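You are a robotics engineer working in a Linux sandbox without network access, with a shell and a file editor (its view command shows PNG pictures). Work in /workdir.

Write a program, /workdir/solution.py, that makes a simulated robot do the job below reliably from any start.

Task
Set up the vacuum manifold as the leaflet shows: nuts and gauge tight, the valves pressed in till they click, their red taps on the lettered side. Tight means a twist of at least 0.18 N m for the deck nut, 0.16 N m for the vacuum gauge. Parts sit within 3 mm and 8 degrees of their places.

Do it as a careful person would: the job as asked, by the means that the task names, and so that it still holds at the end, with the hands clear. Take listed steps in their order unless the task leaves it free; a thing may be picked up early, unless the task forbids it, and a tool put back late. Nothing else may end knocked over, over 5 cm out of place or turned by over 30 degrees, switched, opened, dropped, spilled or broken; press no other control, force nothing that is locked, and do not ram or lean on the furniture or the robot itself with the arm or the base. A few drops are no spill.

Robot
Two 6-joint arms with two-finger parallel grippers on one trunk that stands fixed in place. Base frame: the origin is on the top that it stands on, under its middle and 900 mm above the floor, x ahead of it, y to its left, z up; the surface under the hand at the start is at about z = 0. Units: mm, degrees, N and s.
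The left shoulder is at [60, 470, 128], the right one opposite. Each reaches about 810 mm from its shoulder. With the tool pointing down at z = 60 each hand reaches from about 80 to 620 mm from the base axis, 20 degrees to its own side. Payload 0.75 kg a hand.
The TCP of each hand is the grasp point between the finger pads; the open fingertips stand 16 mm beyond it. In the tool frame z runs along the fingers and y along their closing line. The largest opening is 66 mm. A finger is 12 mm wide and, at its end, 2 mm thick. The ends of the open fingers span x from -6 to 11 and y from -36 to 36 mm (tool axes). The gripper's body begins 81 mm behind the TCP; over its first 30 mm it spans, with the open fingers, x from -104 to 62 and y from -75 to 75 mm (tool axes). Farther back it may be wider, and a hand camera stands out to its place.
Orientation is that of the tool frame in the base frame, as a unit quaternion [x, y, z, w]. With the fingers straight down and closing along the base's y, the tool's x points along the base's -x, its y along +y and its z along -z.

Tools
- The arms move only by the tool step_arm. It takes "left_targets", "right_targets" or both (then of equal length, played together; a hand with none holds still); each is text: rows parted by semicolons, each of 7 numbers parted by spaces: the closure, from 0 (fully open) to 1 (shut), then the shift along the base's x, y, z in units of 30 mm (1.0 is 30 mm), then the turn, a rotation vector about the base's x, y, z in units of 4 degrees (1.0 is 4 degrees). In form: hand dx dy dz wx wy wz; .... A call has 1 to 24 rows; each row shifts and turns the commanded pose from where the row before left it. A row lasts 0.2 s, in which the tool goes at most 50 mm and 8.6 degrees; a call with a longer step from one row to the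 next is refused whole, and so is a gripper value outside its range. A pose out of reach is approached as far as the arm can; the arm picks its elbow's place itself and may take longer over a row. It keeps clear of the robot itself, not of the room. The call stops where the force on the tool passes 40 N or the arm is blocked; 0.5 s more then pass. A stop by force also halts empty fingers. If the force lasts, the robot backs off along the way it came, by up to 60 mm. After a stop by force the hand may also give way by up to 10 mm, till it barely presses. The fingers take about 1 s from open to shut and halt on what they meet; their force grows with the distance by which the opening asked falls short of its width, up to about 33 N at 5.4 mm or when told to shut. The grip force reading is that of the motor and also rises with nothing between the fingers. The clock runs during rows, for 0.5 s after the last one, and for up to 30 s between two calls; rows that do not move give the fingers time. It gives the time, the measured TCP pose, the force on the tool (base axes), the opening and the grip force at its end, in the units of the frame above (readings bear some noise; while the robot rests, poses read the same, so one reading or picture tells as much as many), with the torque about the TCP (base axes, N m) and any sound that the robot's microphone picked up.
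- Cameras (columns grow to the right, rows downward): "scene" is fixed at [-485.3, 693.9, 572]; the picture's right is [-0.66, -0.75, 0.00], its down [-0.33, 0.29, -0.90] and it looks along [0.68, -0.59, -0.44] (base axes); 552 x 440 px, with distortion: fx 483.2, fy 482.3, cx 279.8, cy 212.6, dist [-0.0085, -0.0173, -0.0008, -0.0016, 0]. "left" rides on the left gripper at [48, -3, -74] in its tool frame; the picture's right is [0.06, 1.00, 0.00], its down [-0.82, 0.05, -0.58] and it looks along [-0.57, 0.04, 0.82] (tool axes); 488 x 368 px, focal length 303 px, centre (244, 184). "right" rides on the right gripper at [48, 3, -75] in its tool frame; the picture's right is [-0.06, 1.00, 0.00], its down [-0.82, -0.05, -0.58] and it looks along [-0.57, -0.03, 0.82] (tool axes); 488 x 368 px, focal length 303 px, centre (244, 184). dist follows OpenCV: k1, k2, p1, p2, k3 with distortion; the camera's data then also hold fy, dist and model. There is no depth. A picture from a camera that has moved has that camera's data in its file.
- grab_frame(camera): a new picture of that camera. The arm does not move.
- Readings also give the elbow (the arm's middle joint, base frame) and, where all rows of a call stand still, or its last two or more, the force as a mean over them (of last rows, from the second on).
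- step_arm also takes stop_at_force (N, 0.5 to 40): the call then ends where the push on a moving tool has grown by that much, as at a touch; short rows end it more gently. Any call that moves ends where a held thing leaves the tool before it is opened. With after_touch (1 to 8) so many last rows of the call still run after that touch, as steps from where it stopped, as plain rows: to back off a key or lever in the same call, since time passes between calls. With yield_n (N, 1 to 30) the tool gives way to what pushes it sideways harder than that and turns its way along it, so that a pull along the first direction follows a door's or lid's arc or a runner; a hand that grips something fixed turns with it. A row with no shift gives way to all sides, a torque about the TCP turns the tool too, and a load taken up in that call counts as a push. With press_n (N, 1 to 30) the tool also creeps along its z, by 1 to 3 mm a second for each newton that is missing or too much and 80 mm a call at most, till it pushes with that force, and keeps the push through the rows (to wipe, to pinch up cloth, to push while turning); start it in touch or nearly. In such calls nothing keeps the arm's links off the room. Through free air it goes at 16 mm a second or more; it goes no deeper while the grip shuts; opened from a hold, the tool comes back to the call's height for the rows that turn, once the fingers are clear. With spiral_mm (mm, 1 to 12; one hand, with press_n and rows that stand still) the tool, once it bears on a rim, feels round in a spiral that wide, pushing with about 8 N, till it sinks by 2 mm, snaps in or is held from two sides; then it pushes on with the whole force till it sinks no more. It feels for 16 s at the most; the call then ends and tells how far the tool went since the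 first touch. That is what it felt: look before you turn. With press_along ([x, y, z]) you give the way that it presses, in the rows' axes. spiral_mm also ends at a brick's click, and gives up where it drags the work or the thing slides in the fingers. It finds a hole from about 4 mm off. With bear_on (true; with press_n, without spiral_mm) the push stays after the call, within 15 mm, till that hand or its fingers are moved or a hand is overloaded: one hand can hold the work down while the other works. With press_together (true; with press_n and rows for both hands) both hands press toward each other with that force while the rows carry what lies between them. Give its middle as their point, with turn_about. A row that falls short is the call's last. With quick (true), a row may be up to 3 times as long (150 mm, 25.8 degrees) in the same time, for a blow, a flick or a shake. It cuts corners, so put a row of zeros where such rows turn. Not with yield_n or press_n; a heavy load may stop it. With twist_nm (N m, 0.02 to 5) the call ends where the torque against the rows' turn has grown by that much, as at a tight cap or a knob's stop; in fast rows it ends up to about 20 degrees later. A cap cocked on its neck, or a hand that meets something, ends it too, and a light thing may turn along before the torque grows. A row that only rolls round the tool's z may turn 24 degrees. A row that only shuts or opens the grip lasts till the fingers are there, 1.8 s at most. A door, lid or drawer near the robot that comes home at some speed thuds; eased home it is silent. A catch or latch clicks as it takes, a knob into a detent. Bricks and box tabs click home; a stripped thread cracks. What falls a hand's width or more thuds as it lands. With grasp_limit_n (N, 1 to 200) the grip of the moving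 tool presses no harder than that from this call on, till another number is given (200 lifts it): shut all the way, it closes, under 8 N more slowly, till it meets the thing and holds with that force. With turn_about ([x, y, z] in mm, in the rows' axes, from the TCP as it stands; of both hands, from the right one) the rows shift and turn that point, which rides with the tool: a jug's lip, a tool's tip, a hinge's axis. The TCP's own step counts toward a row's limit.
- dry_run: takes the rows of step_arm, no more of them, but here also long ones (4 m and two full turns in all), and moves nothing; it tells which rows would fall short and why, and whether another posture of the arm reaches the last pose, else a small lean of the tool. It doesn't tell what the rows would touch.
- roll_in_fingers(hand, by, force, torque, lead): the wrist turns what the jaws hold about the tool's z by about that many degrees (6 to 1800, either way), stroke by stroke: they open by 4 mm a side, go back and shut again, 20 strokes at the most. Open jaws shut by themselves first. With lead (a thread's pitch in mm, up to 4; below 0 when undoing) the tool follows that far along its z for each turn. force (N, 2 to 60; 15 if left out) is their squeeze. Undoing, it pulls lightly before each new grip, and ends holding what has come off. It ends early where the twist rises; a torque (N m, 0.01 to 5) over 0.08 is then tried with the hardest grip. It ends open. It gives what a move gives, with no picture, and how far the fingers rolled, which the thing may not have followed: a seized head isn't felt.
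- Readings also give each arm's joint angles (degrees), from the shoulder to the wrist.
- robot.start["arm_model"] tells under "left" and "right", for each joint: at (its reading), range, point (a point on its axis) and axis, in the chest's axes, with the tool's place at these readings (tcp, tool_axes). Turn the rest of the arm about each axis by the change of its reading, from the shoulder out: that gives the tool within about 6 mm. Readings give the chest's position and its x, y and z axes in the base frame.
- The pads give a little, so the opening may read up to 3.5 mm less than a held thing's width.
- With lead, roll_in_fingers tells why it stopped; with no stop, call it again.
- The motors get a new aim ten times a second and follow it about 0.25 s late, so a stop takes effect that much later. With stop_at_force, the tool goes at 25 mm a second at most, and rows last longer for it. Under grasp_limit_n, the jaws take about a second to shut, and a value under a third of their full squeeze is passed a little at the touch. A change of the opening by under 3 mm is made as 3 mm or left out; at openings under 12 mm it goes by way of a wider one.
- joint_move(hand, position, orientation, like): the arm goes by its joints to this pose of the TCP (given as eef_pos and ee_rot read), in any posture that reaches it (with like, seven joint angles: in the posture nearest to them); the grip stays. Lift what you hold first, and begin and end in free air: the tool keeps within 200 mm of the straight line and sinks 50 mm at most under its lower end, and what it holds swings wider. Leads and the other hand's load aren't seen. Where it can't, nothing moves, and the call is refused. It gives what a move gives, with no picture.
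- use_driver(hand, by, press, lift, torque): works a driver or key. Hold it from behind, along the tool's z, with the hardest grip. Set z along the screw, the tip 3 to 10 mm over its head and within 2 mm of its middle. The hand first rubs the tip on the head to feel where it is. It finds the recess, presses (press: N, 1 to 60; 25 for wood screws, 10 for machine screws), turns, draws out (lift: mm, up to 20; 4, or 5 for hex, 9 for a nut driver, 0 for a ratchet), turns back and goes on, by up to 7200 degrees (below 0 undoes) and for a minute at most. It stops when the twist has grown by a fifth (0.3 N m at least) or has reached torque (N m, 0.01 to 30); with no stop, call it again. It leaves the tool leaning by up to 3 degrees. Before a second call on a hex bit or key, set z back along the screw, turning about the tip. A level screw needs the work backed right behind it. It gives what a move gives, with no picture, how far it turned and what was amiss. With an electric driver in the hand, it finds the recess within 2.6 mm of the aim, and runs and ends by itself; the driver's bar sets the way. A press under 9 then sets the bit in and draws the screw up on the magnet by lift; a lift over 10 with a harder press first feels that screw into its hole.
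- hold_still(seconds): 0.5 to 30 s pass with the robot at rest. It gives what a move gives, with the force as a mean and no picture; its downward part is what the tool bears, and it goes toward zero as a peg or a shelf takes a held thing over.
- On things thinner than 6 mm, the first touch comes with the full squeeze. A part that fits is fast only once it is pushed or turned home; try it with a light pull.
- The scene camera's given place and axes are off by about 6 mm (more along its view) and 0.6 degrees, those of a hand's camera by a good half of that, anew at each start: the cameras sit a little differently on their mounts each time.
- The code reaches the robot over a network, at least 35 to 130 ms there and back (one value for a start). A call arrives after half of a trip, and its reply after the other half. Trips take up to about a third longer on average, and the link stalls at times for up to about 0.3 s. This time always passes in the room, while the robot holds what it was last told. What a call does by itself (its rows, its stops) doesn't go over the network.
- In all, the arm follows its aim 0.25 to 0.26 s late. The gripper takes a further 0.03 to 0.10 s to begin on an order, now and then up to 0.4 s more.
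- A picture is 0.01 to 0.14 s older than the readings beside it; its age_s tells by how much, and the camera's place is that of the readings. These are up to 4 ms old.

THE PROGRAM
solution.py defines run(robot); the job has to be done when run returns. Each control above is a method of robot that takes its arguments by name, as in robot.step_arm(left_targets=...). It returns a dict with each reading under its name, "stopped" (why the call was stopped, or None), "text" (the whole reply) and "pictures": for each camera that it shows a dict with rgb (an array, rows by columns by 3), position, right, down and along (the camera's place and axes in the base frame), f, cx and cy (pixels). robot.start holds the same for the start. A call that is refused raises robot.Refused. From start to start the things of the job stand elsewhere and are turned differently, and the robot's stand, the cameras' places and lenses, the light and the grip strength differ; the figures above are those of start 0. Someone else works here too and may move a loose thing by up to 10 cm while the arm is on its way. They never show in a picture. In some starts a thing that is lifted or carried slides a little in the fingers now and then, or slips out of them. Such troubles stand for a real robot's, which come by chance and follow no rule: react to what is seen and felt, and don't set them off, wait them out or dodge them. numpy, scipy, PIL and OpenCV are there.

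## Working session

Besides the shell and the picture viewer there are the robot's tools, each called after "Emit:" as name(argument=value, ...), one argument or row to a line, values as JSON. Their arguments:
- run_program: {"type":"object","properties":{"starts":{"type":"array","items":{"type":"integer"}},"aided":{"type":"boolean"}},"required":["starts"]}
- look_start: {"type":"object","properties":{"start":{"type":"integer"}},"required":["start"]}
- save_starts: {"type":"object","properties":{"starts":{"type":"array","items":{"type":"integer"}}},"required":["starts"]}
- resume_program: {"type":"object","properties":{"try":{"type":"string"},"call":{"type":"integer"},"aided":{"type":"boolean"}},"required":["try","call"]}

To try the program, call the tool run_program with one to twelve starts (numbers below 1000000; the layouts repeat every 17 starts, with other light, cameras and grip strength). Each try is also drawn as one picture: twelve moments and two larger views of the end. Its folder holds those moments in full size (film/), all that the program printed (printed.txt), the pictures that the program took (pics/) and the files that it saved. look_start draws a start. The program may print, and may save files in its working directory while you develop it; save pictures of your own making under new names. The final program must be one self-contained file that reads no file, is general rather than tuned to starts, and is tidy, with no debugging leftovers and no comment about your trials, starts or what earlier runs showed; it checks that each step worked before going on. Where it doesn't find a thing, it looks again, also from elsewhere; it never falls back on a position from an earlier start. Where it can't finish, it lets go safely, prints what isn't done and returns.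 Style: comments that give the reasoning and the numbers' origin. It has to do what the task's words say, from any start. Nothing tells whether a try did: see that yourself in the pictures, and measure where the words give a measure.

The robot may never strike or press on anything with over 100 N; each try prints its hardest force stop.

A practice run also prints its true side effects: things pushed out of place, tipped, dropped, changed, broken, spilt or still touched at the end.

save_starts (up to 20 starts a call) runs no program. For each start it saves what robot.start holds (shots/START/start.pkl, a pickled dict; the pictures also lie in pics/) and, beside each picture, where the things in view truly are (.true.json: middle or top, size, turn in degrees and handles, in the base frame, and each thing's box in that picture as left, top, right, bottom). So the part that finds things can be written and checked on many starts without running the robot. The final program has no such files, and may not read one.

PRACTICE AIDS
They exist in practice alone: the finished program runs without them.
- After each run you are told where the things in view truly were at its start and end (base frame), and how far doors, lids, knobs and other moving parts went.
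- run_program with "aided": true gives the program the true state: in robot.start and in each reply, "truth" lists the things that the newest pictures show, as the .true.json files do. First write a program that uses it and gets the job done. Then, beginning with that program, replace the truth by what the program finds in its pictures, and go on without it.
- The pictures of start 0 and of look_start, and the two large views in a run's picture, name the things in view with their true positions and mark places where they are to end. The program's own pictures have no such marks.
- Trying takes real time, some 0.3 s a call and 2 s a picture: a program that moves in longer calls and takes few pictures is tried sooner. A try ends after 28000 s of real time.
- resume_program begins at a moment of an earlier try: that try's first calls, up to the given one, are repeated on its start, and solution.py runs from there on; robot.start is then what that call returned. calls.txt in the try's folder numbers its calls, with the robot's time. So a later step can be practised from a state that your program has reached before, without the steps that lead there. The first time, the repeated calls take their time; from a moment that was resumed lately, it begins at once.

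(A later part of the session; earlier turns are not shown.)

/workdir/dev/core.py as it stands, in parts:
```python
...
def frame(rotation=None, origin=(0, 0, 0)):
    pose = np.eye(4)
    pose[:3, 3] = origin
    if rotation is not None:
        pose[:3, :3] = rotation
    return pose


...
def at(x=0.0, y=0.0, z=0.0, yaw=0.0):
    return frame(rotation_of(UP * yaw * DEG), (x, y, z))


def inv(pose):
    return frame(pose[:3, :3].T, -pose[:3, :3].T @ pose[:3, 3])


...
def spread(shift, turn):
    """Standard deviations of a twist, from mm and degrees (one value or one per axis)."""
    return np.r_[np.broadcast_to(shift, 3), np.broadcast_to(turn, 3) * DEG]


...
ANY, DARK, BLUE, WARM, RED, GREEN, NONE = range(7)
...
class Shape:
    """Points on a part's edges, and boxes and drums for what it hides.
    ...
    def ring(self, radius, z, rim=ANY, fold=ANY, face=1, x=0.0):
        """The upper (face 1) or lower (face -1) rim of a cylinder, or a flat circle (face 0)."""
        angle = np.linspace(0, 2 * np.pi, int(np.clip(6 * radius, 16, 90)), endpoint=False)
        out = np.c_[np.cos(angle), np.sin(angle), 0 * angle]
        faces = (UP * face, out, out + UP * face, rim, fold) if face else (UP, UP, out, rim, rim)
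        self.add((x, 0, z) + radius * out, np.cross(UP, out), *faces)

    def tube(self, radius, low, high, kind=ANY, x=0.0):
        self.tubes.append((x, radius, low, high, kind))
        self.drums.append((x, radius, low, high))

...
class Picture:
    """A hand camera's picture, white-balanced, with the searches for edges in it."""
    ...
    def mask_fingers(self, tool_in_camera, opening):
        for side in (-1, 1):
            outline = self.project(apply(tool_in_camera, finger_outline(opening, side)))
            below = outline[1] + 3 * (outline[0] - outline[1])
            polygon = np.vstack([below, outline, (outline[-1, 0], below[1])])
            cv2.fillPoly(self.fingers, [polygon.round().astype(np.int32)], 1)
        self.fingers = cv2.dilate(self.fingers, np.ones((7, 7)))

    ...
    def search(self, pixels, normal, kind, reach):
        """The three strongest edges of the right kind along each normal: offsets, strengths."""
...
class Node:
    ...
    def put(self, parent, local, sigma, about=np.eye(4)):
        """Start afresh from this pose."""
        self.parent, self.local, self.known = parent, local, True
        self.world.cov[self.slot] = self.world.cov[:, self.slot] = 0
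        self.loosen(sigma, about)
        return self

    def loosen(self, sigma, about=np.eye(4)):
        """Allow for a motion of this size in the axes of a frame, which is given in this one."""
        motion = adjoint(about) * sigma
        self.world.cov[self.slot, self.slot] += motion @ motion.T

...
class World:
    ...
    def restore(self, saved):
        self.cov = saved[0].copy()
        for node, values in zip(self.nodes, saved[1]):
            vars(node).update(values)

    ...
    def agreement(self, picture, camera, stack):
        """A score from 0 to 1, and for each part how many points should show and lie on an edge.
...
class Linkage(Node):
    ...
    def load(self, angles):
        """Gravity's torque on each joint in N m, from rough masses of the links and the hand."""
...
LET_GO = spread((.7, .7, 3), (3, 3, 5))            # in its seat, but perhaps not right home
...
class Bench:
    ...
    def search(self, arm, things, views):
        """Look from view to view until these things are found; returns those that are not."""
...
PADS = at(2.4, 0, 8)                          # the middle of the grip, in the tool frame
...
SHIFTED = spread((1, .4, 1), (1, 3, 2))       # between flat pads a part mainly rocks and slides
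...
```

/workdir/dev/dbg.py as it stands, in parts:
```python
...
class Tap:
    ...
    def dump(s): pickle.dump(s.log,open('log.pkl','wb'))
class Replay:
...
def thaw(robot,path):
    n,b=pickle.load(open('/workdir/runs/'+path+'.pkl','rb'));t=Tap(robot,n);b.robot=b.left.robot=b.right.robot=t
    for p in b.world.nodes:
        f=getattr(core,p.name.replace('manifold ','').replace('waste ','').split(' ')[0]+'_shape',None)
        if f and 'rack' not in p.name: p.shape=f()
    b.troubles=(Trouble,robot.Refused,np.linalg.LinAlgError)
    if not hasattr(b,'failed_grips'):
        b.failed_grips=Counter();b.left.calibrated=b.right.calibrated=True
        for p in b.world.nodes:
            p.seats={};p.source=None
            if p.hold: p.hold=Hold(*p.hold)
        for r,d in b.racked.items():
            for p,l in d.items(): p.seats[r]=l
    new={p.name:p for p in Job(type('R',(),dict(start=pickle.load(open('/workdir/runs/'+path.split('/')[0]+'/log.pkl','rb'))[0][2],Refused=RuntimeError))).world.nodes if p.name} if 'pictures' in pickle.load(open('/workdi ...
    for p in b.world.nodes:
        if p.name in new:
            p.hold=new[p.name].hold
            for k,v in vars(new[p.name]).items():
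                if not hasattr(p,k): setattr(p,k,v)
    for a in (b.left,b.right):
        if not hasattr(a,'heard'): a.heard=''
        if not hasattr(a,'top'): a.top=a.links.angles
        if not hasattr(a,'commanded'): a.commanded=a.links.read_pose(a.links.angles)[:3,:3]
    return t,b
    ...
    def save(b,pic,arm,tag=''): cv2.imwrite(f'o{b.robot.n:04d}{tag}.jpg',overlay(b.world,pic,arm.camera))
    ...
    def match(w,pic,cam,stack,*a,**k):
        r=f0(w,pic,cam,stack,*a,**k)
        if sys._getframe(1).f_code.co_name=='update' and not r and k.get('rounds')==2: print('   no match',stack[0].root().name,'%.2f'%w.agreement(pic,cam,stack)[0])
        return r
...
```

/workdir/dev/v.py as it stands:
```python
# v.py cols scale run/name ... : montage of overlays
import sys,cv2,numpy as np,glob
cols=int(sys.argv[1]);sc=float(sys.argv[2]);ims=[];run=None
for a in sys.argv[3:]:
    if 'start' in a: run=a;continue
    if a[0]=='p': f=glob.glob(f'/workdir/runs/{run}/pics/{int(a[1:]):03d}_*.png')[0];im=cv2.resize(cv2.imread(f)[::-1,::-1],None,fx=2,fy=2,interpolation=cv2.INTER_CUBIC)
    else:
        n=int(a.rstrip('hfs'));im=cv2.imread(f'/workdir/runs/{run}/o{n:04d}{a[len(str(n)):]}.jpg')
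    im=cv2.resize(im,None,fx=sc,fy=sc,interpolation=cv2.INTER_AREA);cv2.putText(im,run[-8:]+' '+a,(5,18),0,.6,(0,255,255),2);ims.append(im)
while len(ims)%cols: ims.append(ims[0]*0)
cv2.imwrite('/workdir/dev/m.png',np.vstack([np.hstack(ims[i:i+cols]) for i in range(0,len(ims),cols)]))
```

View /workdir/dev/m.png

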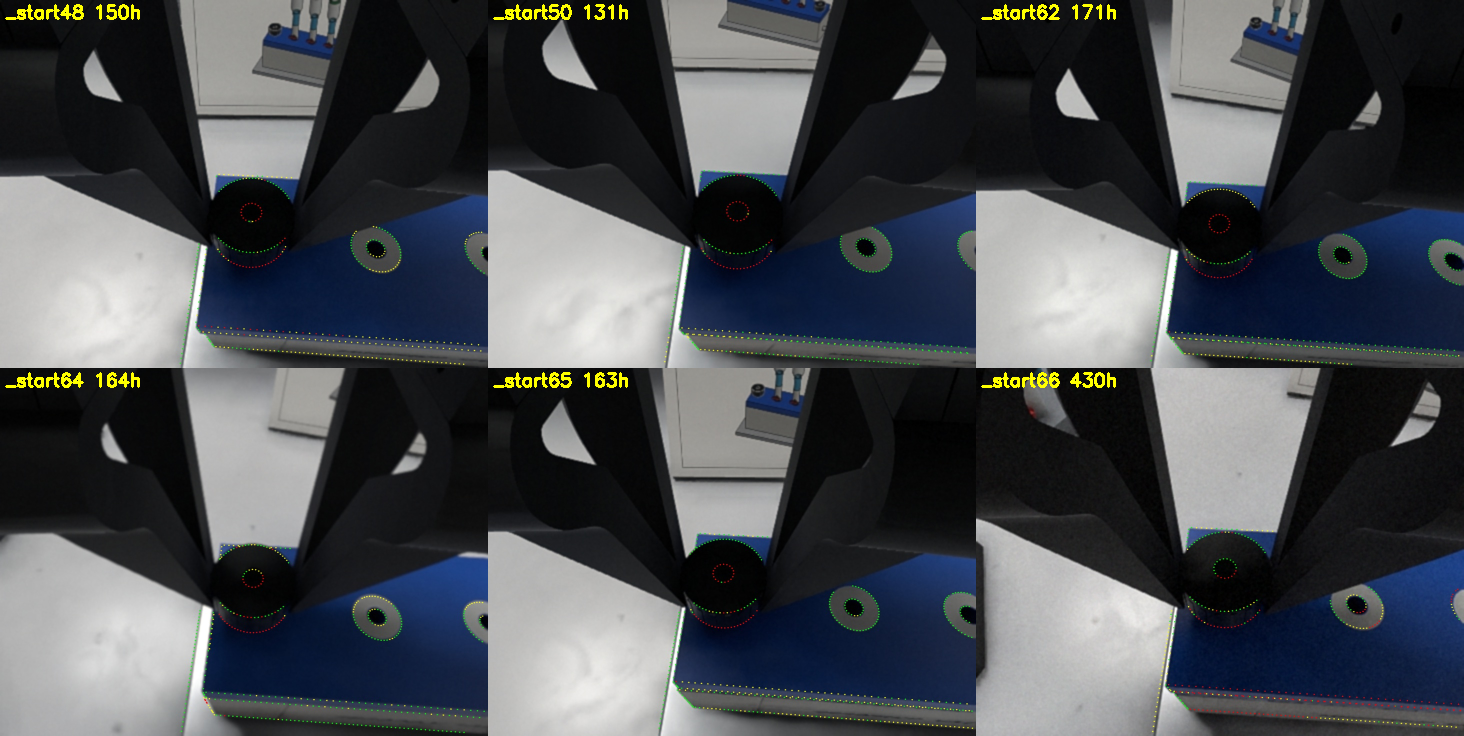

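```bash
cd /workdir; cat src/e_arm.py | sed -n 95,349p; head -c 600 runs/048_start74/calls.txt
```

```text
    def jacobian(self):
        _, axes, points = self.chain(self.bent(self.angles))
        turns = adjoint(self.parent.pose()) @ np.c_[np.cross(points, axes), axes].T * DEG
        matrix = self.parent.jacobian()
        matrix[:, self.slot], matrix[:, self.give_slot] = turns, turns * self.load(self.angles)
        return matrix

    def nudge(self, change):
        self.offset, self.give = self.offset + change[self.slot], self.give + change[self.give_slot]

    def rates(self, angles):
        """The tool's shift and turn for a degree of each joint."""
        tool, axes, points = self.chain(angles)
        return np.c_[np.cross(axes, tool[:3, 3] - points), axes].T * DEG

    def solve(self, target, angles, pose_at):
        """The angles near these at which pose_at gives the target; None if there are none."""
        for _ in range(40):
            miss = gap(pose_at(angles), target)
            if np.abs(miss / spread(.01, .005)).max() < 1:
                return angles
            step = np.linalg.lstsq(self.rates(angles), miss, rcond=None)[0]
            angles = angles + step / max(1, np.abs(step).max() / 20)
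        return None


class Arm:
    """Moves a hand to true poses, and keeps the estimate in step with its readings."""

    def __init__(self, robot, world, side):
        self.robot, self.world, self.side = robot, world, side
        self.links = Linkage(world, robot.start["arm_model"][side], robot.start["chest position"])
        self.tool = Node(world).put(self.links, np.eye(4), self.UNMODELLED)
        self.closure, self.held, self.heard = 0.0, None, ""
        self.note(robot.start)
        self.last_view = self.top = self.links.angles
        self.commanded = self.links.read_pose(self.links.angles)[:3, :3]
        data = robot.start["pictures"][side]
        self.mount = inv(self.links.read_pose(self.links.angles)) @ self.camera_pose(data)
        self.camera = Node(world).put(self.tool, self.mount, spread((2, 2, 4), .35))
        self.fit_fingers(Picture(data))

    # What the joints' model leaves unexplained; it changes over about 100 mm of travel.
    UNMODELLED = spread(.7, .2)

    @staticmethod
    def camera_pose(data):
        axes = np.array([data["right"], data["down"], data["along"]]).T
        return frame(Rotation.from_matrix(axes).as_matrix(), data["position"])

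    def note(self, reply):
        """Take in a reply's readings; the TCP's is finer than the angles', so it refines them."""
        angles = np.array(reply[self.side + "_joint angles"])[JOINTS]
        rates = self.links.rates(angles)[:3]
        miss = reply[self.side + "_eef_pos"] - self.links.read_pose(angles)[:3, 3]
        self.links.angles = angles + rates.T @ np.linalg.solve(rates @ rates.T + np.eye(3), miss)
        self.opening = reply[self.side + "_gripper_width"]
        self.reply = reply
        self.heard += reply["text"].partition("heard:")[2].partition("\n")[0]

    def fit_fingers(self, picture):
        """The fingers are fixed to the tool, so their outline tells where the camera sits."""
        self.tool.shape = finger_shape(self.opening)
        self.calibrated = bool(self.world.match(picture, self.camera, [self.tool], .7))
        self.tool.shape = None

    def pose(self):
        return self.tool.pose()

    def outline(self):
        """Points on the hand and on what it holds, in the tool frame."""
        load = self.held.stack() if self.held else []
        return np.vstack([hand_points(self.opening)] + [apply(inv(self.pose()) @ part.pose(), part.shape.rows[::4, :3])
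                                                        for part in load])

    def photo(self):
        """A new picture.  The unmodelled error fades with the way gone since the last one."""
        data = self.robot.grab_frame(camera=self.side)["pictures"][self.side]
        way = gap(self.links.read_pose(self.last_view), self.links.read_pose(self.links.angles))
        kept = .97 * np.exp(-np.square(way / spread(100, 25)).sum())
        self.last_view = self.links.angles
        self.tool.local = exp(kept * gap(np.eye(4), self.tool.local))
        self.world.cov[self.tool.slot] *= kept
        self.world.cov[:, self.tool.slot] *= kept
        self.tool.loosen(self.UNMODELLED * np.sqrt(1 - kept ** 2))
        picture = Picture(data)
        if not self.calibrated:
            self.fit_fingers(picture)
        picture.mask_fingers(inv(self.camera.local), self.opening)
        return picture

    def angles_for(self, target, near=None):
        """The readings at which the tool is truly at the target, or None out of reach."""
        links = self.links
        angles = links.solve(target @ inv(self.tool.local), links.angles if near is None else near,
                             links.pose)
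        low, high = links.limits[:, 0] + 2, links.limits[:, 1] - 2
        low[2] = ELBOW_MOVING
        # An arm that has got beyond these bounds has to be able to come back.
        low, high = np.minimum(low, links.angles - .5), np.maximum(high, links.angles + .5)
        return angles if angles is not None and (low < angles).all() and (angles < high).all() else None

    def send(self, steps, **options):
        """Play these shifts and turns as rows; False if a wanted stop ended them."""
        for first in range(0, len(steps), 24):
            rows = steps[first:first + 24]
            text = ";".join(" ".join(f"{v:.5f}" for v in (self.closure, *row / spread(30, 4)))
                            for row in rows)
            self.note(self.robot.step_arm(**{self.side + "_targets": text}, **options))
            for row in rows:
                self.commanded = rotation_of(row[3:]) @ self.commanded
            stopped, short = self.reply["stopped"], "out of reach" in self.reply["text"]
            if stopped or short:
                self.commanded = self.links.read_pose(self.links.angles)[:3, :3]
            if self.held and self.opening < .6 * self.held.hold.width:
                raise Trouble(f"the {self.held.name} slipped out of the fingers")
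            if short or stopped and not options:
                raise Trouble(f"the {self.side} arm did not get there: {stopped or 'out of reach'}")
            if stopped:
                return False
        return True

    def play(self, commands, **options):
        """Lead the command through these joint angles."""
        steps, last = [], self.links.read_pose(self.links.angles)
        for command in commands:
            pose = self.links.read_pose(command)
            step, last = gap(last, pose), pose
            parts = int(max(np.linalg.norm(step[:3]) / 48, np.linalg.norm(step[3:]) / DEG / 8.4)) + 1
            steps += [step / parts] * parts
        return self.send(steps, **options)

    def follow(self, path, **options):
        """Go through these joint angles, each command leading its joint by the friction's lag.

        The lead is taken back at the end, or else the joints would creep on.
        """
        angles, commands, run, lag = self.links.angles, [], np.zeros(6), np.zeros(6)
        for ahead in path:
            turn = ahead - angles
            run = np.where(run * turn >= 0, run + turn, turn)
            lag = np.where(np.abs(run) > .04, FRICTION_LAG * np.sign(run), lag)
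            commands.append(ahead + lag)
            angles = ahead
        return self.play(commands + [commands[-1], angles], **options)

    def line(self, targets, step):
        """Joint angles along straight lines through true poses, at most step mm apart."""
        pose, path = self.pose(), [self.links.angles]
        for target in targets:
            way = gap(pose, target)
            rows = max(np.linalg.norm(way[:3]) / step, np.linalg.norm(way[3:]) / DEG / 7)
            for share in np.linspace(0, 1, int(rows + .99) + 1)[1:]:
                between = frame(rotation_of(way[3:] * share) @ pose[:3, :3], pose[:3, 3] + way[:3] * share)
                path.append(self.angles_for(between, path[-1]))
                if path[-1] is None:
                    raise Trouble(f"the {self.side} arm cannot reach {between[:3, 3].round()}")
            pose = target
        return path[1:] or path

    def move(self, *targets, step=35.0, **options):
        return self.follow(self.line(targets, step), **options)

    def glide(self, target, step=2.5, **options):
        """Go on towards a pose with no lead, as the joints are sliding that way already."""
        return self.play(self.line([target], step), **options)

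    def approach(self, target, point=(0, 0, 15), aside=4.0):
        """Come down onto a pose with a point of the tool on its mark to about 0.7 mm.

        Small moves to and fro vanish in the friction.  So the way is a slant on which the waist
        slides too, in stages that each make up for most of the miss; the rest of it is noise.
        Returns False if something holds the hand up.
        """
        side = np.cross(UP, target[:3, 3] - self.links.shoulder)
        slant = 20 * UP + aside * side / np.linalg.norm(side)
        mark = frame(None, slant) @ target @ at(*point)
        self.move(mark @ inv(at(*point)))
        self.top = self.links.angles
        for share in (.6, .33, .13, 0):
            pose = self.pose() @ at(*point)
            miss = gap(pose, mark) * np.repeat([.75, .5], 3)
            ahead = frame(None, share * slant) @ target @ at(*point)
            aim = frame(rotation_of(miss[3:]) @ pose[:3, :3], pose[:3, 3] + miss[:3] + gap(mark, ahead)[:3])
            self.glide(aim @ inv(at(*point)))
            mark = ahead
            if share < .6 and gap(mark, self.pose() @ at(*point))[2] > 7:     # friction may take the first
                return False
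        return True

    def relax(self):
        """Take back the lag that the joints built up in an approach, so that they stay put."""
        turn = self.links.angles - self.top
        self.play([self.links.angles - np.clip(turn, -FRICTION_LAG, FRICTION_LAG)])

    def press(self, force):
        """Push straight down, and ease off again, or the soft arm would lunge when let go.

        Under a load from below the hand swings outwards; a lead of one in eight cancels the side force.
        """
        inward = (self.links.shoulder - self.pose()[:3, 3]) * (1, 1, 0)
        turn = self.links.read_pose(self.links.angles)[:3, :3] @ self.pose()[:3, :3].T
        way = turn @ (.125 * inward / np.linalg.norm(inward) - UP)
        for push, rows in ((force, 10), (1, 6)):
            self.send([np.zeros(6)] * rows, press_n=push, press_along=way.tolist())

    def roll(self, angle, step=23.0, **options):
        """Turn the last joint alone, clockwise from above.

        That takes the commanded axis of the tool; the measured one sags by a degree or two.
        """
        rows = int(abs(angle) / step) + 1
        return self.send([np.r_[0, 0, 0, self.commanded[:, 2] * angle * DEG / rows]] * rows, **options)

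    def rolled(self):
        """How far the last joint stands clockwise from the middle of its range."""
        return self.links.angles[5] * np.sign(self.links.axes[5] @ self.links.tool[:3, 2])

    def posture_for(self, target):
        """The readings for a pose with the elbow up and the wrist unflipped, or None."""
        wrist = apply(target, (0, 0, -200))
        waist = self.links.axes[0, 2] * bearing(wrist - self.links.shoulder)
        angles = self.angles_for(target, np.array([waist, 0, 70, 0, 90, 0]))
        return angles if angles is not None and angles[2] > ELBOW_PLANNED else None

    def raised(self, pose, height):
        """A pose lifted to this height, drawn towards the shoulder for reach and room, and if need be upright."""
        inward = (self.links.shoulder - pose[:3, 3]) * (1, 1, 0)
        best, most, points = None, -np.inf, self.outline()
        for turned in pose, pointing(*pose[:3, 3], heading(pose)):
            for share in np.arange(0, .3, .03):
                lifted = frame(None, UP * max(height - pose[2, 3], 0) + share * inward) @ turned
                room = min(distance(apply(lifted, points), FIXTURES), 15)
                if room > most and self.posture_for(lifted) is not None:
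                    best, most = lifted, room
            if best is not None:
                return best
        raise Trouble(f"the {self.side} arm cannot reach {pose[:3, 3].round()}")

    def travel(self, target, height):
        """Rise to this height, swing over the target by the joints, and sink onto it."""
        start, end = self.raised(self.pose(), height), self.raised(target, height)
        first, last = self.posture_for(start), self.posture_for(end)
        way = [start]
        for share in np.linspace(0, 1, 2 + int(np.abs(last - first).max() / 20))[1:-1]:
            between = self.links.pose(first + share * (last - first)) @ self.tool.local
            way.append(self.raised(between, min(start[2, 3], end[2, 3])))
        self.move(*way, end, target)

    def set_opening(self, opening, **options):
        self.closure = float(np.clip(1 - opening / FULL_OPENING, 0, 1))
        self.play([self.links.angles], **options)


1 0.9 s step_arm
2 5.8 s step_arm
3 5.9 s grab_frame
4 17.0 s step_arm
5 17.1 s grab_frame
6 21.4 s step_arm
7 22.2 s step_arm
8 26.7 s step_arm
9 26.7 s grab_frame
10 31.4 s step_arm
11 31.5 s grab_frame
12 40.5 s step_arm
13 40.6 s grab_frame
14 46.9 s step_arm
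15 47.0 s grab_frame
16 50.1 s step_arm
17 54.4 s step_arm
18 55.5 s step_arm
19 55.6 s grab_frame
20 58.1 s step_arm
21 58.2 s grab_frame
22 59.8 s step_arm
23 61.2 s step_arm
24 62.8 s step_arm
25 63.9 s step_arm
26 64.9 s step_arm
27 66.4 s step_arm
28 67.5 s step_arm
29 69.3 s step_arm
30 69.4 s grab_frame
31 75.0 s step_arm
32 76
```

```bash
cd /workdir; for s in 74 76; do echo; echo $s; awk '$4=="grab_frame"{printf "%s ",$1}' runs/048_start$s/calls.txt | tr ' ' '\n' | awk 'NR>1{printf "%s(+%d) ",$1,$1-p}{p=$1}' | tr ' ' '\n' | tail -125 | head -75 | tr '\n' ' '; done
```

```text
74
430(+10) 432(+2) 433(+1) 435(+2) 446(+11) 458(+12) 464(+6) 475(+11) 486(+11) 503(+17) 515(+12) 533(+18) 544(+11) 549(+5) 551(+2) 561(+10) 563(+2) 564(+1) 566(+2) 581(+15) 589(+8) 594(+5) 597(+3) 599(+2) 609(+10) 611(+2) 612(+1) 614(+2) 622(+8) 627(+5) 630(+3) 632(+2) 642(+10) 644(+2) 645(+1) 647(+2) 655(+8) 660(+5) 663(+3) 665(+2) 675(+10) 677(+2) 678(+1) 680(+2) 693(+13) 698(+5) 701(+3) 703(+2) 713(+10) 716(+3) 717(+1) 719(+2) 726(+7) 731(+5) 734(+3) 736(+2) 746(+10) 748(+2) 749(+1) 751(+2) 758(+7) 763(+5) 766(+3) 768(+2) 778(+10) 780(+2) 781(+1) 783(+2) 790(+7) 795(+5) 798(+3) 800(+2) 810(+10) 812(+2) 813(+1) 
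76
409(+4) 411(+2) 421(+10) 423(+2) 424(+1) 426(+2) 438(+12) 444(+6) 467(+23) 490(+23) 495(+5) 501(+6) 507(+6) 518(+11) 522(+4) 524(+2) 534(+10) 536(+2) 537(+1) 539(+2) 557(+18) 562(+5) 565(+3) 567(+2) 577(+10) 579(+2) 580(+1) 582(+2) 590(+8) 595(+5) 607(+12) 610(+3) 612(+2) 622(+10) 624(+2) 625(+1) 627(+2) 640(+13) 645(+5) 648(+3) 650(+2) 660(+10) 662(+2) 663(+1) 665(+2) 678(+13) 683(+5) 686(+3) 688(+2) 698(+10) 700(+2) 701(+1) 703(+2) 715(+12) 720(+5) 723(+3) 725(+2) 735(+10) 737(+2) 740(+3) 741(+1) 743(+2) 755(+12) 760(+5) 763(+3) 765(+2) 775(+10) 777(+2) 778(+1) 780(+2) 797(+17) 802(+5) 805(+3) 807(+2) 817(+10) 
```

```bash
cd /workdir; ls runs/048_start74/pics | grep -E "^7[01].*png" | tr '\n' ' '; python dev/v.py 2 .7 048_start74 p714 p717 048_start76 p738 p741
```

```text
700_left.png 702_left.png 710_left.png 715_left.png 719_left.png Traceback (most recent call last):
  File "/workdir/dev/v.py", line 6, in <module>
    if a[0]=='p': f=glob.glob(f'/workdir/runs/{run}/pics/{int(a[1:]):03d}_*.png')[0];im=cv2.resize(cv2.imread(f)[::-1,::-1],None,fx=2,fy=2,interpolation=cv2.INTER_CUBIC)
                    ~~~~~~~~~~~~~~~~~~~~~~~~~~~~~~~~~~~~~~~~~~~~~~~~~~~~~~~~~~~~~^^^
IndexError: list index out of range
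```

View /workdir/dev/m.png

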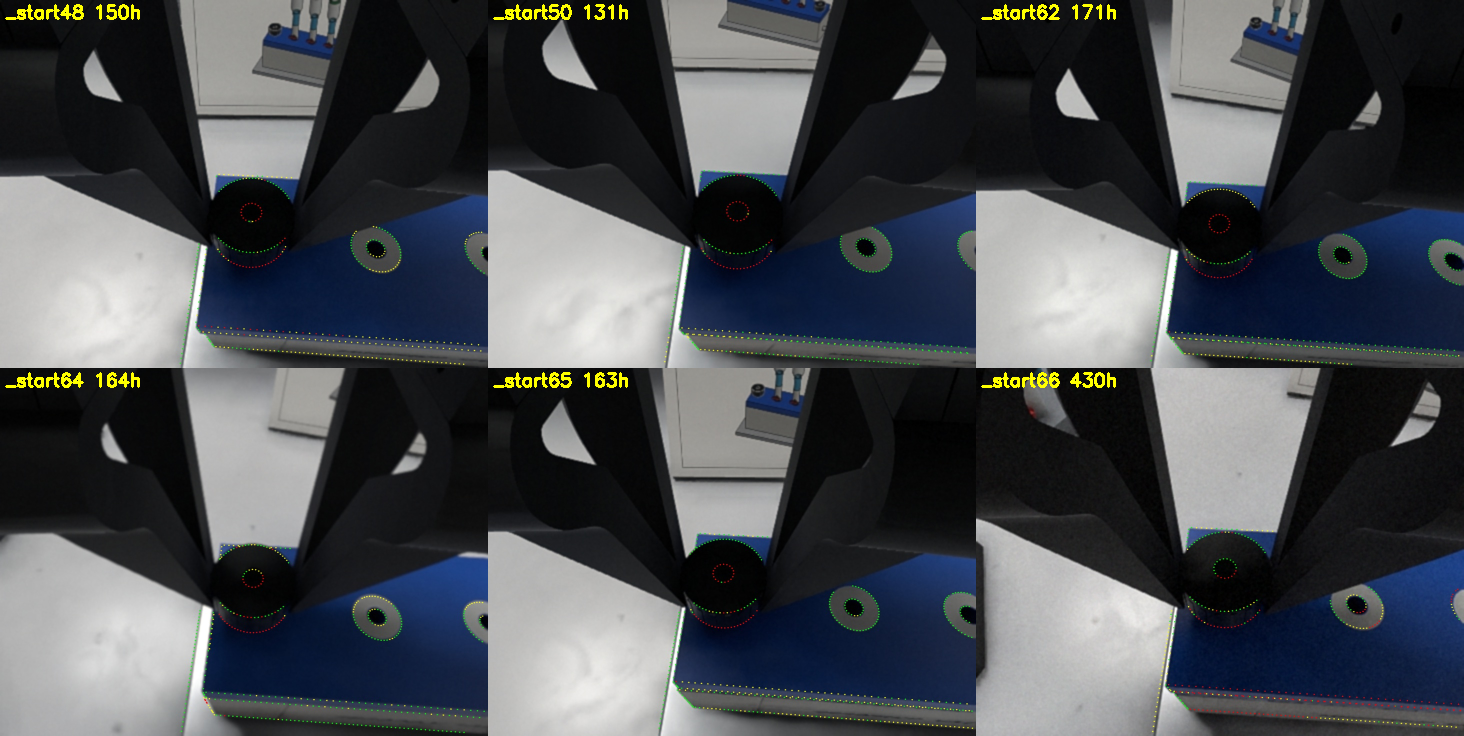

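```bash
cd /workdir; python - <<'E'
import glob,re,cv2,numpy as np
ims=[]
for s,cs in((74,(713,716)),(76,(737,740))):
    d=f'runs/048_start{s}/'
    g=[int(l.split()[0]) for l in open(d+'calls.txt') if 'grab_frame' in l]
    p=sorted((f for f in glob.glob(d+'pics/*.png') if '/000_' not in f),key=lambda f:int(re.search(r'/(\d+)_[a-z]+\.png',f)[1]))
    print(len(g),len(p))
    for c in cs:
        f=p[g.index(c)];print(f);ims.append(cv2.resize(cv2.imread(f)[::-1,::-1][60:300,110:380],None,fx=2.5,fy=2.5,interpolation=cv2.INTER_CUBIC))
cv2.imwrite('dev/m.png',np.vstack([np.hstack(ims[:2]),np.hstack(ims[2:])]))
E
```

```text
195 195
runs/048_start74/pics/770_left.png
runs/048_start74/pics/773_left.png
202 202
runs/048_start76/pics/797_left.png
runs/048_start76/pics/800_left.png
```

View /workdir/dev/m.png

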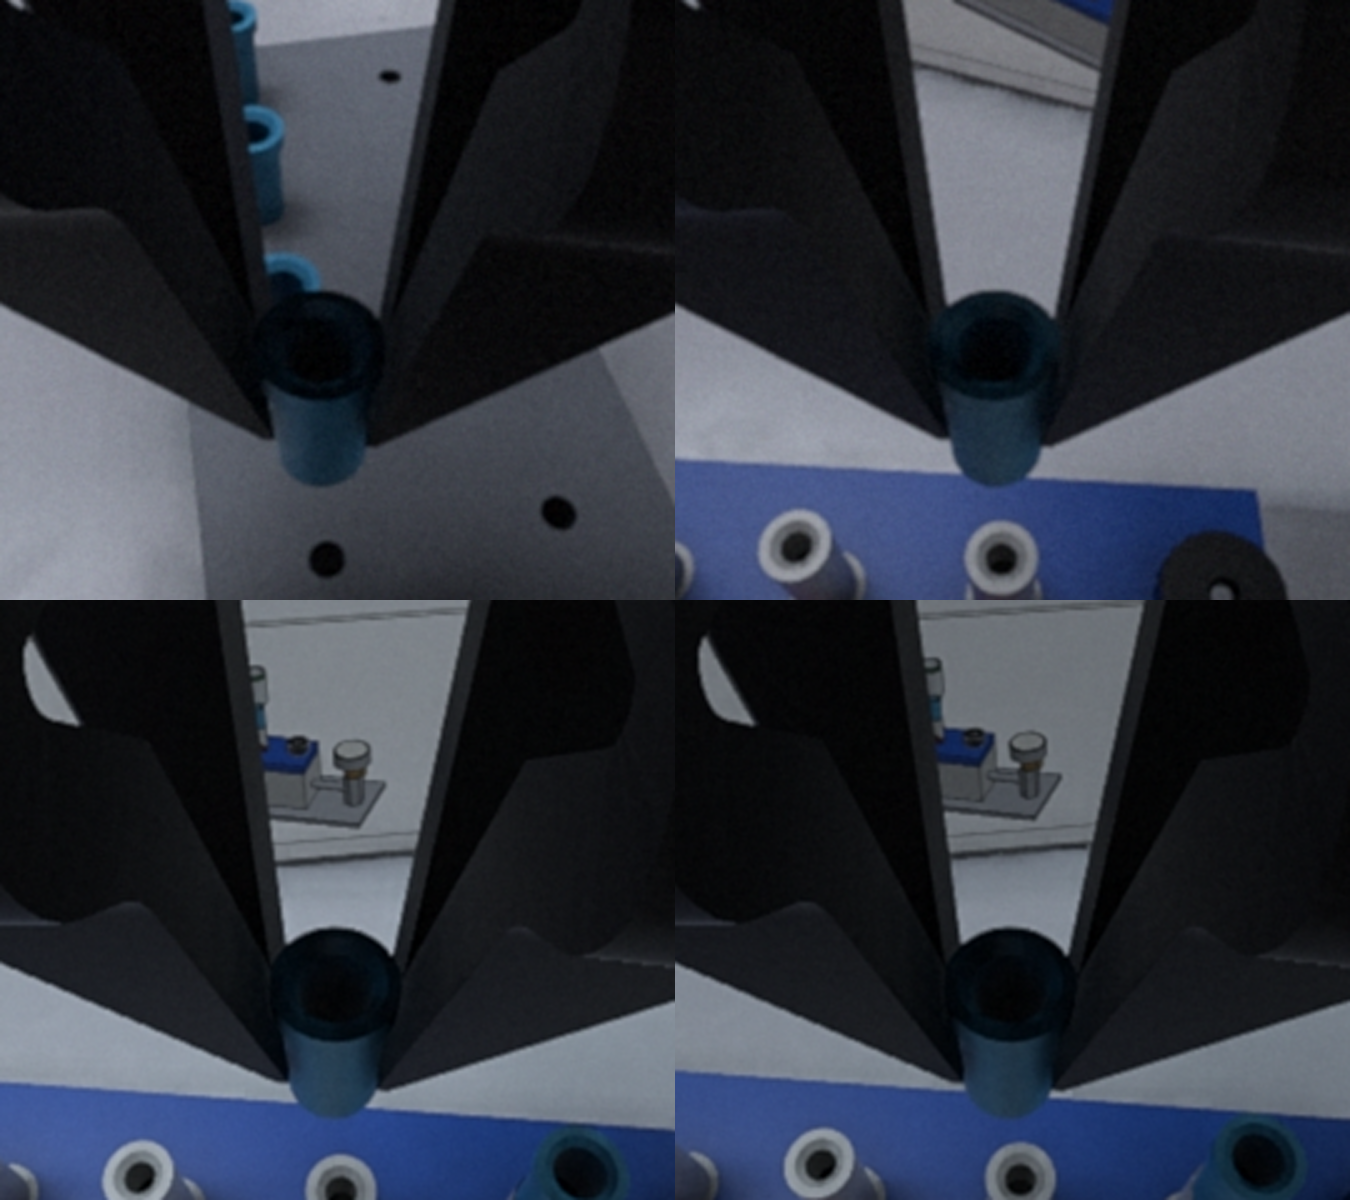

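```bash
cd /workdir; for p in column nut valve funnel gauge deck; do echo -n "$p: "; grep -h " hold " runs/04[1256]_start*/log.txt | grep "hold\( NOT\)\? $p [0-9]*:\|hold\( NOT\)\? $p:" | grep -v rack | sed 's/.* \([01]\.[0-9][0-9]\) in tool.*/\1/' | python -c "
import sys,numpy as np;a=np.array([float(x) for x in sys.stdin]);print(len(a),np.percentile(a,[0,1,5,25,50]).round(2))"; done; for d in runs/04[1256]_start*; do echo -n "${d#runs/}:$(grep ' hold column' $d/log.txt | sed 's/.* \([01]\.[0-9][0-9]\) in tool.*/\1/' | sort | head -1) "; done; ls runs/045_start62/*.pkl | tr '\n' ' ' | sed 's/runs.045_start62.//g'
```

```text
column: 304 [0.55 0.58 0.64 0.72 0.77]
nut: 245 [0.08 0.34 0.55 0.74 0.81]
valve: 306 [0.61 0.65 0.7  0.75 0.8 ]
funnel: 288 [0.68 0.7  0.79 0.89 0.93]
gauge: 84 [0.63 0.71 0.76 0.86 0.88]
deck: 81 [0.89 0.91 0.93 0.94 0.95]
041_start47:0.58 041_start48:0.58 041_start49:0.68 041_start50:0.64 041_start51:0.58 041_start52:0.69 041_start53: 041_start54:0.67 041_start55:0.72 041_start56:0.68 041_start57:0.64 041_start58:0.60 042_start47: 042_start49: 042_start55: 042_start58: 045_start59:0.60 045_start60:0.64 045_start61:0.72 045_start62:0.64 045_start63:0.64 045_start64:0.55 045_start65:0.61 045_start66:0.58 046_start60: 046_start61: 046_start62: 046_start63: 046_start64: 046_start66: checkoffunnel1.pkl checkoffunnel2.pkl checkoffunnel3.pkl column1.pkl column2.pkl column3.pkl column4.pkl deck.pkl funnel1.pkl funnel2.pkl funnel3.pkl funnel4.pkl gauge.pkl log.pkl nut1.pkl nut2.pkl survey.pkl tidyingup.pkl valve1.pkl valve2.pkl valve3.pkl valve4.pkl wastetrough.pkl 
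```

```bash
cd /workdir; export OMP_NUM_THREADS=1 OPENBLAS_NUM_THREADS=1; cat > dev/t_col.py <<'E'
import sys; sys.path.insert(0,'/workdir/dev')
from dbg import *
import glob,re
core.TINT=np.vstack([core.TINT,np.array([[-.8,0,.3],[-.8,.4,0]],np.float32)])
def shape(rim,body,inner=(5.8,4.3)):
    s=Shape();s.ring(7.5,36,rim)
    if 5.8 in inner: s.ring(5.8,36,DARK,face=0)
    if 4.3 in inner: s.ring(4.3,34.5,DARK,face=0)
    s.tube(6.3,10,33,body);s.ring(6.3,10,body,face=-1);s.drums.append((0,7.5,33,34.5));return s
V=dict(now=shape(BLUE,ANY),any=shape(ANY,ANY),c7=shape(7,ANY),c8=shape(8,ANY),c77=shape(7,7),c88=shape(8,8))
H={k:[] for k in V};S={k:[] for k in V};D={k:[] for k in V};DS={k:[] for k in V}
for d in sorted(glob.glob('/workdir/runs/04[15]_start*'))[int(sys.argv[1])::2]:
    if not os.path.exists(d+'/column4.pkl'): continue
    log=pickle.load(open(d+'/log.pkl','rb'));txt=open(d+'/log.txt').read()
    for k in (0,2):
        n,b=pickle.load(open(d+f'/column{k+1}.pkl','rb'));part=b.columns[k];arm=b.left;w=b.world;s0=w.save()
        m=int(re.findall(rf'(\d+) t\d+ l SEAT column {k+1}',txt)[-1]);pic=Picture(log[m][2]['pictures']['left']);pic.mask_fingers(inv(arm.camera.local),arm.opening)
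        for v,s in V.items():
            w.restore(s0);part.shape=s;part.put(b.valves[k],at(z=31),LET_GO);w.match(pic,arm.camera,[part],.3);S[v].append(w.agreement(pic,arm.camera,[part])[0]);DS[v].append(part.local[:3,3]-(0,0,31))
        got={v:[] for v in V}
        for m in map(int,re.findall(rf'(\d+) t\d+ l hold column {k+1}',txt)[:3]):
            pic=Picture(log[m][2]['pictures']['left']);pic.mask_fingers(inv(arm.camera.local),log[m][2]['left_gripper_width'] if 'left_gripper_width' in log[m][2] else 13)
            for v,s in V.items():
                w.restore(s0);part.shape=s;part.put(arm.tool,part.in_hand,spread(.5,.5));part.loosen(SHIFTED,inv(part.local)@PADS)
                w.match(pic,arm.camera,[part],.3);H[v].append(w.agreement(pic,arm.camera,[part])[0]);got[v].append(part.local[:3,3]-part.in_hand[:3,3])
        for v in V: D[v]+=got[v]
    del log
pickle.dump((H,S,D,DS),open(f'/workdir/dev/col{sys.argv[1]}.pkl','wb'))
E
python dev/t_col.py 0 & python dev/t_col.py 1; wait; python - <<'E'
import pickle,numpy as np
np.set_printoptions(precision=2,suppress=True)
a,b=(pickle.load(open(f'/workdir/dev/col{k}.pkl','rb')) for k in(0,1))
for v in a[0]:
    H,S,D,DS=(np.array(a[i][v]+b[i][v]) for i in range(4))
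    print(v,len(H),'held',np.percentile(H,[0,5,50]),D.mean(0),D.std(0),'seat',np.percentile(S,[0,5,50]),DS.mean(0),DS.std(0))
E
```

```text
Traceback (most recent call last):
  File "/workdir/dev/t_col.py", line 24, in <module>
    w.restore(s0);part.shape=s;part.put(arm.tool,part.in_hand,spread(.5,.5));part.loosen(SHIFTED,inv(part.local)@PADS)
                                                 ^^^^^^^^^^^^
AttributeError: 'Node' object has no attribute 'in_hand'
Traceback (most recent call last):
  File "/workdir/dev/t_col.py", line 24, in <module>
    w.restore(s0);part.shape=s;part.put(arm.tool,part.in_hand,spread(.5,.5));part.loosen(SHIFTED,inv(part.local)@PADS)
                                                 ^^^^^^^^^^^^
AttributeError: 'Node' object has no attribute 'in_hand'
Traceback (most recent call last):
  File "<stdin>", line 3, in <module>
  File "<stdin>", line 3, in <genexpr>
FileNotFoundError: [Errno 2] No such file or directory: '/workdir/dev/col0.pkl'
```

```bash
cd /workdir; export OMP_NUM_THREADS=1 OPENBLAS_NUM_THREADS=1; python - <<'E'
s=open('dev/t_col.py').read()
s=s.replace("""for m in map(int,re.findall(rf'(\\d+) t\\d+ l hold column {k+1}',txt)[:3]):""","""for m,pos in re.findall(rf'(\\d+) t\\d+ l hold column {k+1}.*in tool \\[(.*)\\]',txt)[:3]:
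            m=int(m);part.in_hand=ih=frame(np.diag([-1.,1,-1]),np.array(pos.split(),float))""").replace("part.in_hand,","ih,").replace("part.in_hand[","ih[")
open('dev/t_col.py','w').write(s)
E
python dev/t_col.py 0 & python dev/t_col.py 1; wait; cat > dev/t_col2.py <<'E'
import pickle,numpy as np
np.set_printoptions(precision=2,suppress=True,linewidth=200)
a,b=(pickle.load(open(f'/workdir/dev/col{k}.pkl','rb')) for k in(0,1))
for v in a[0]:
    H,S,D,DS=(np.array(a[i][v]+b[i][v]) for i in range(4))
    print(v,len(H),'held',np.percentile(H,[0,5,50]),D.mean(0),D.std(0),'seat',np.percentile(S,[0,5,50]),DS.mean(0),DS.std(0))
E
python dev/t_col2.py
```

```text
now 108 held [0.57 0.64 0.75] [-0.01  0.01  0.01] [0.06 0.03 0.09] seat [0.67 0.72 0.84] [ 0.12 -0.24 -0.32] [0.19 0.21 0.54]
any 108 held [0.65 0.67 0.78] [-0.03  0.01  0.07] [0.07 0.03 0.15] seat [0.74 0.77 0.88] [ 0.12 -0.26 -0.21] [0.19 0.2  0.49]
c7 108 held [0.64 0.67 0.77] [-0.04  0.01  0.08] [0.07 0.03 0.15] seat [0.69 0.72 0.84] [ 0.12 -0.25 -0.24] [0.19 0.2  0.52]
c8 108 held [0.64 0.67 0.77] [-0.04  0.01  0.08] [0.07 0.03 0.16] seat [0.72 0.75 0.86] [ 0.12 -0.25 -0.26] [0.19 0.2  0.52]
c77 108 held [0.19 0.43 0.74] [-0.06  0.    0.09] [0.1  0.03 0.17] seat [0.72 0.78 0.85] [ 0.16 -0.27 -0.23] [0.16 0.22 0.55]
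c88 108 held [0.53 0.65 0.76] [-0.06  0.01  0.08] [0.08 0.03 0.16] seat [0.78 0.82 0.89] [ 0.15 -0.27 -0.24] [0.16 0.22 0.55]
```

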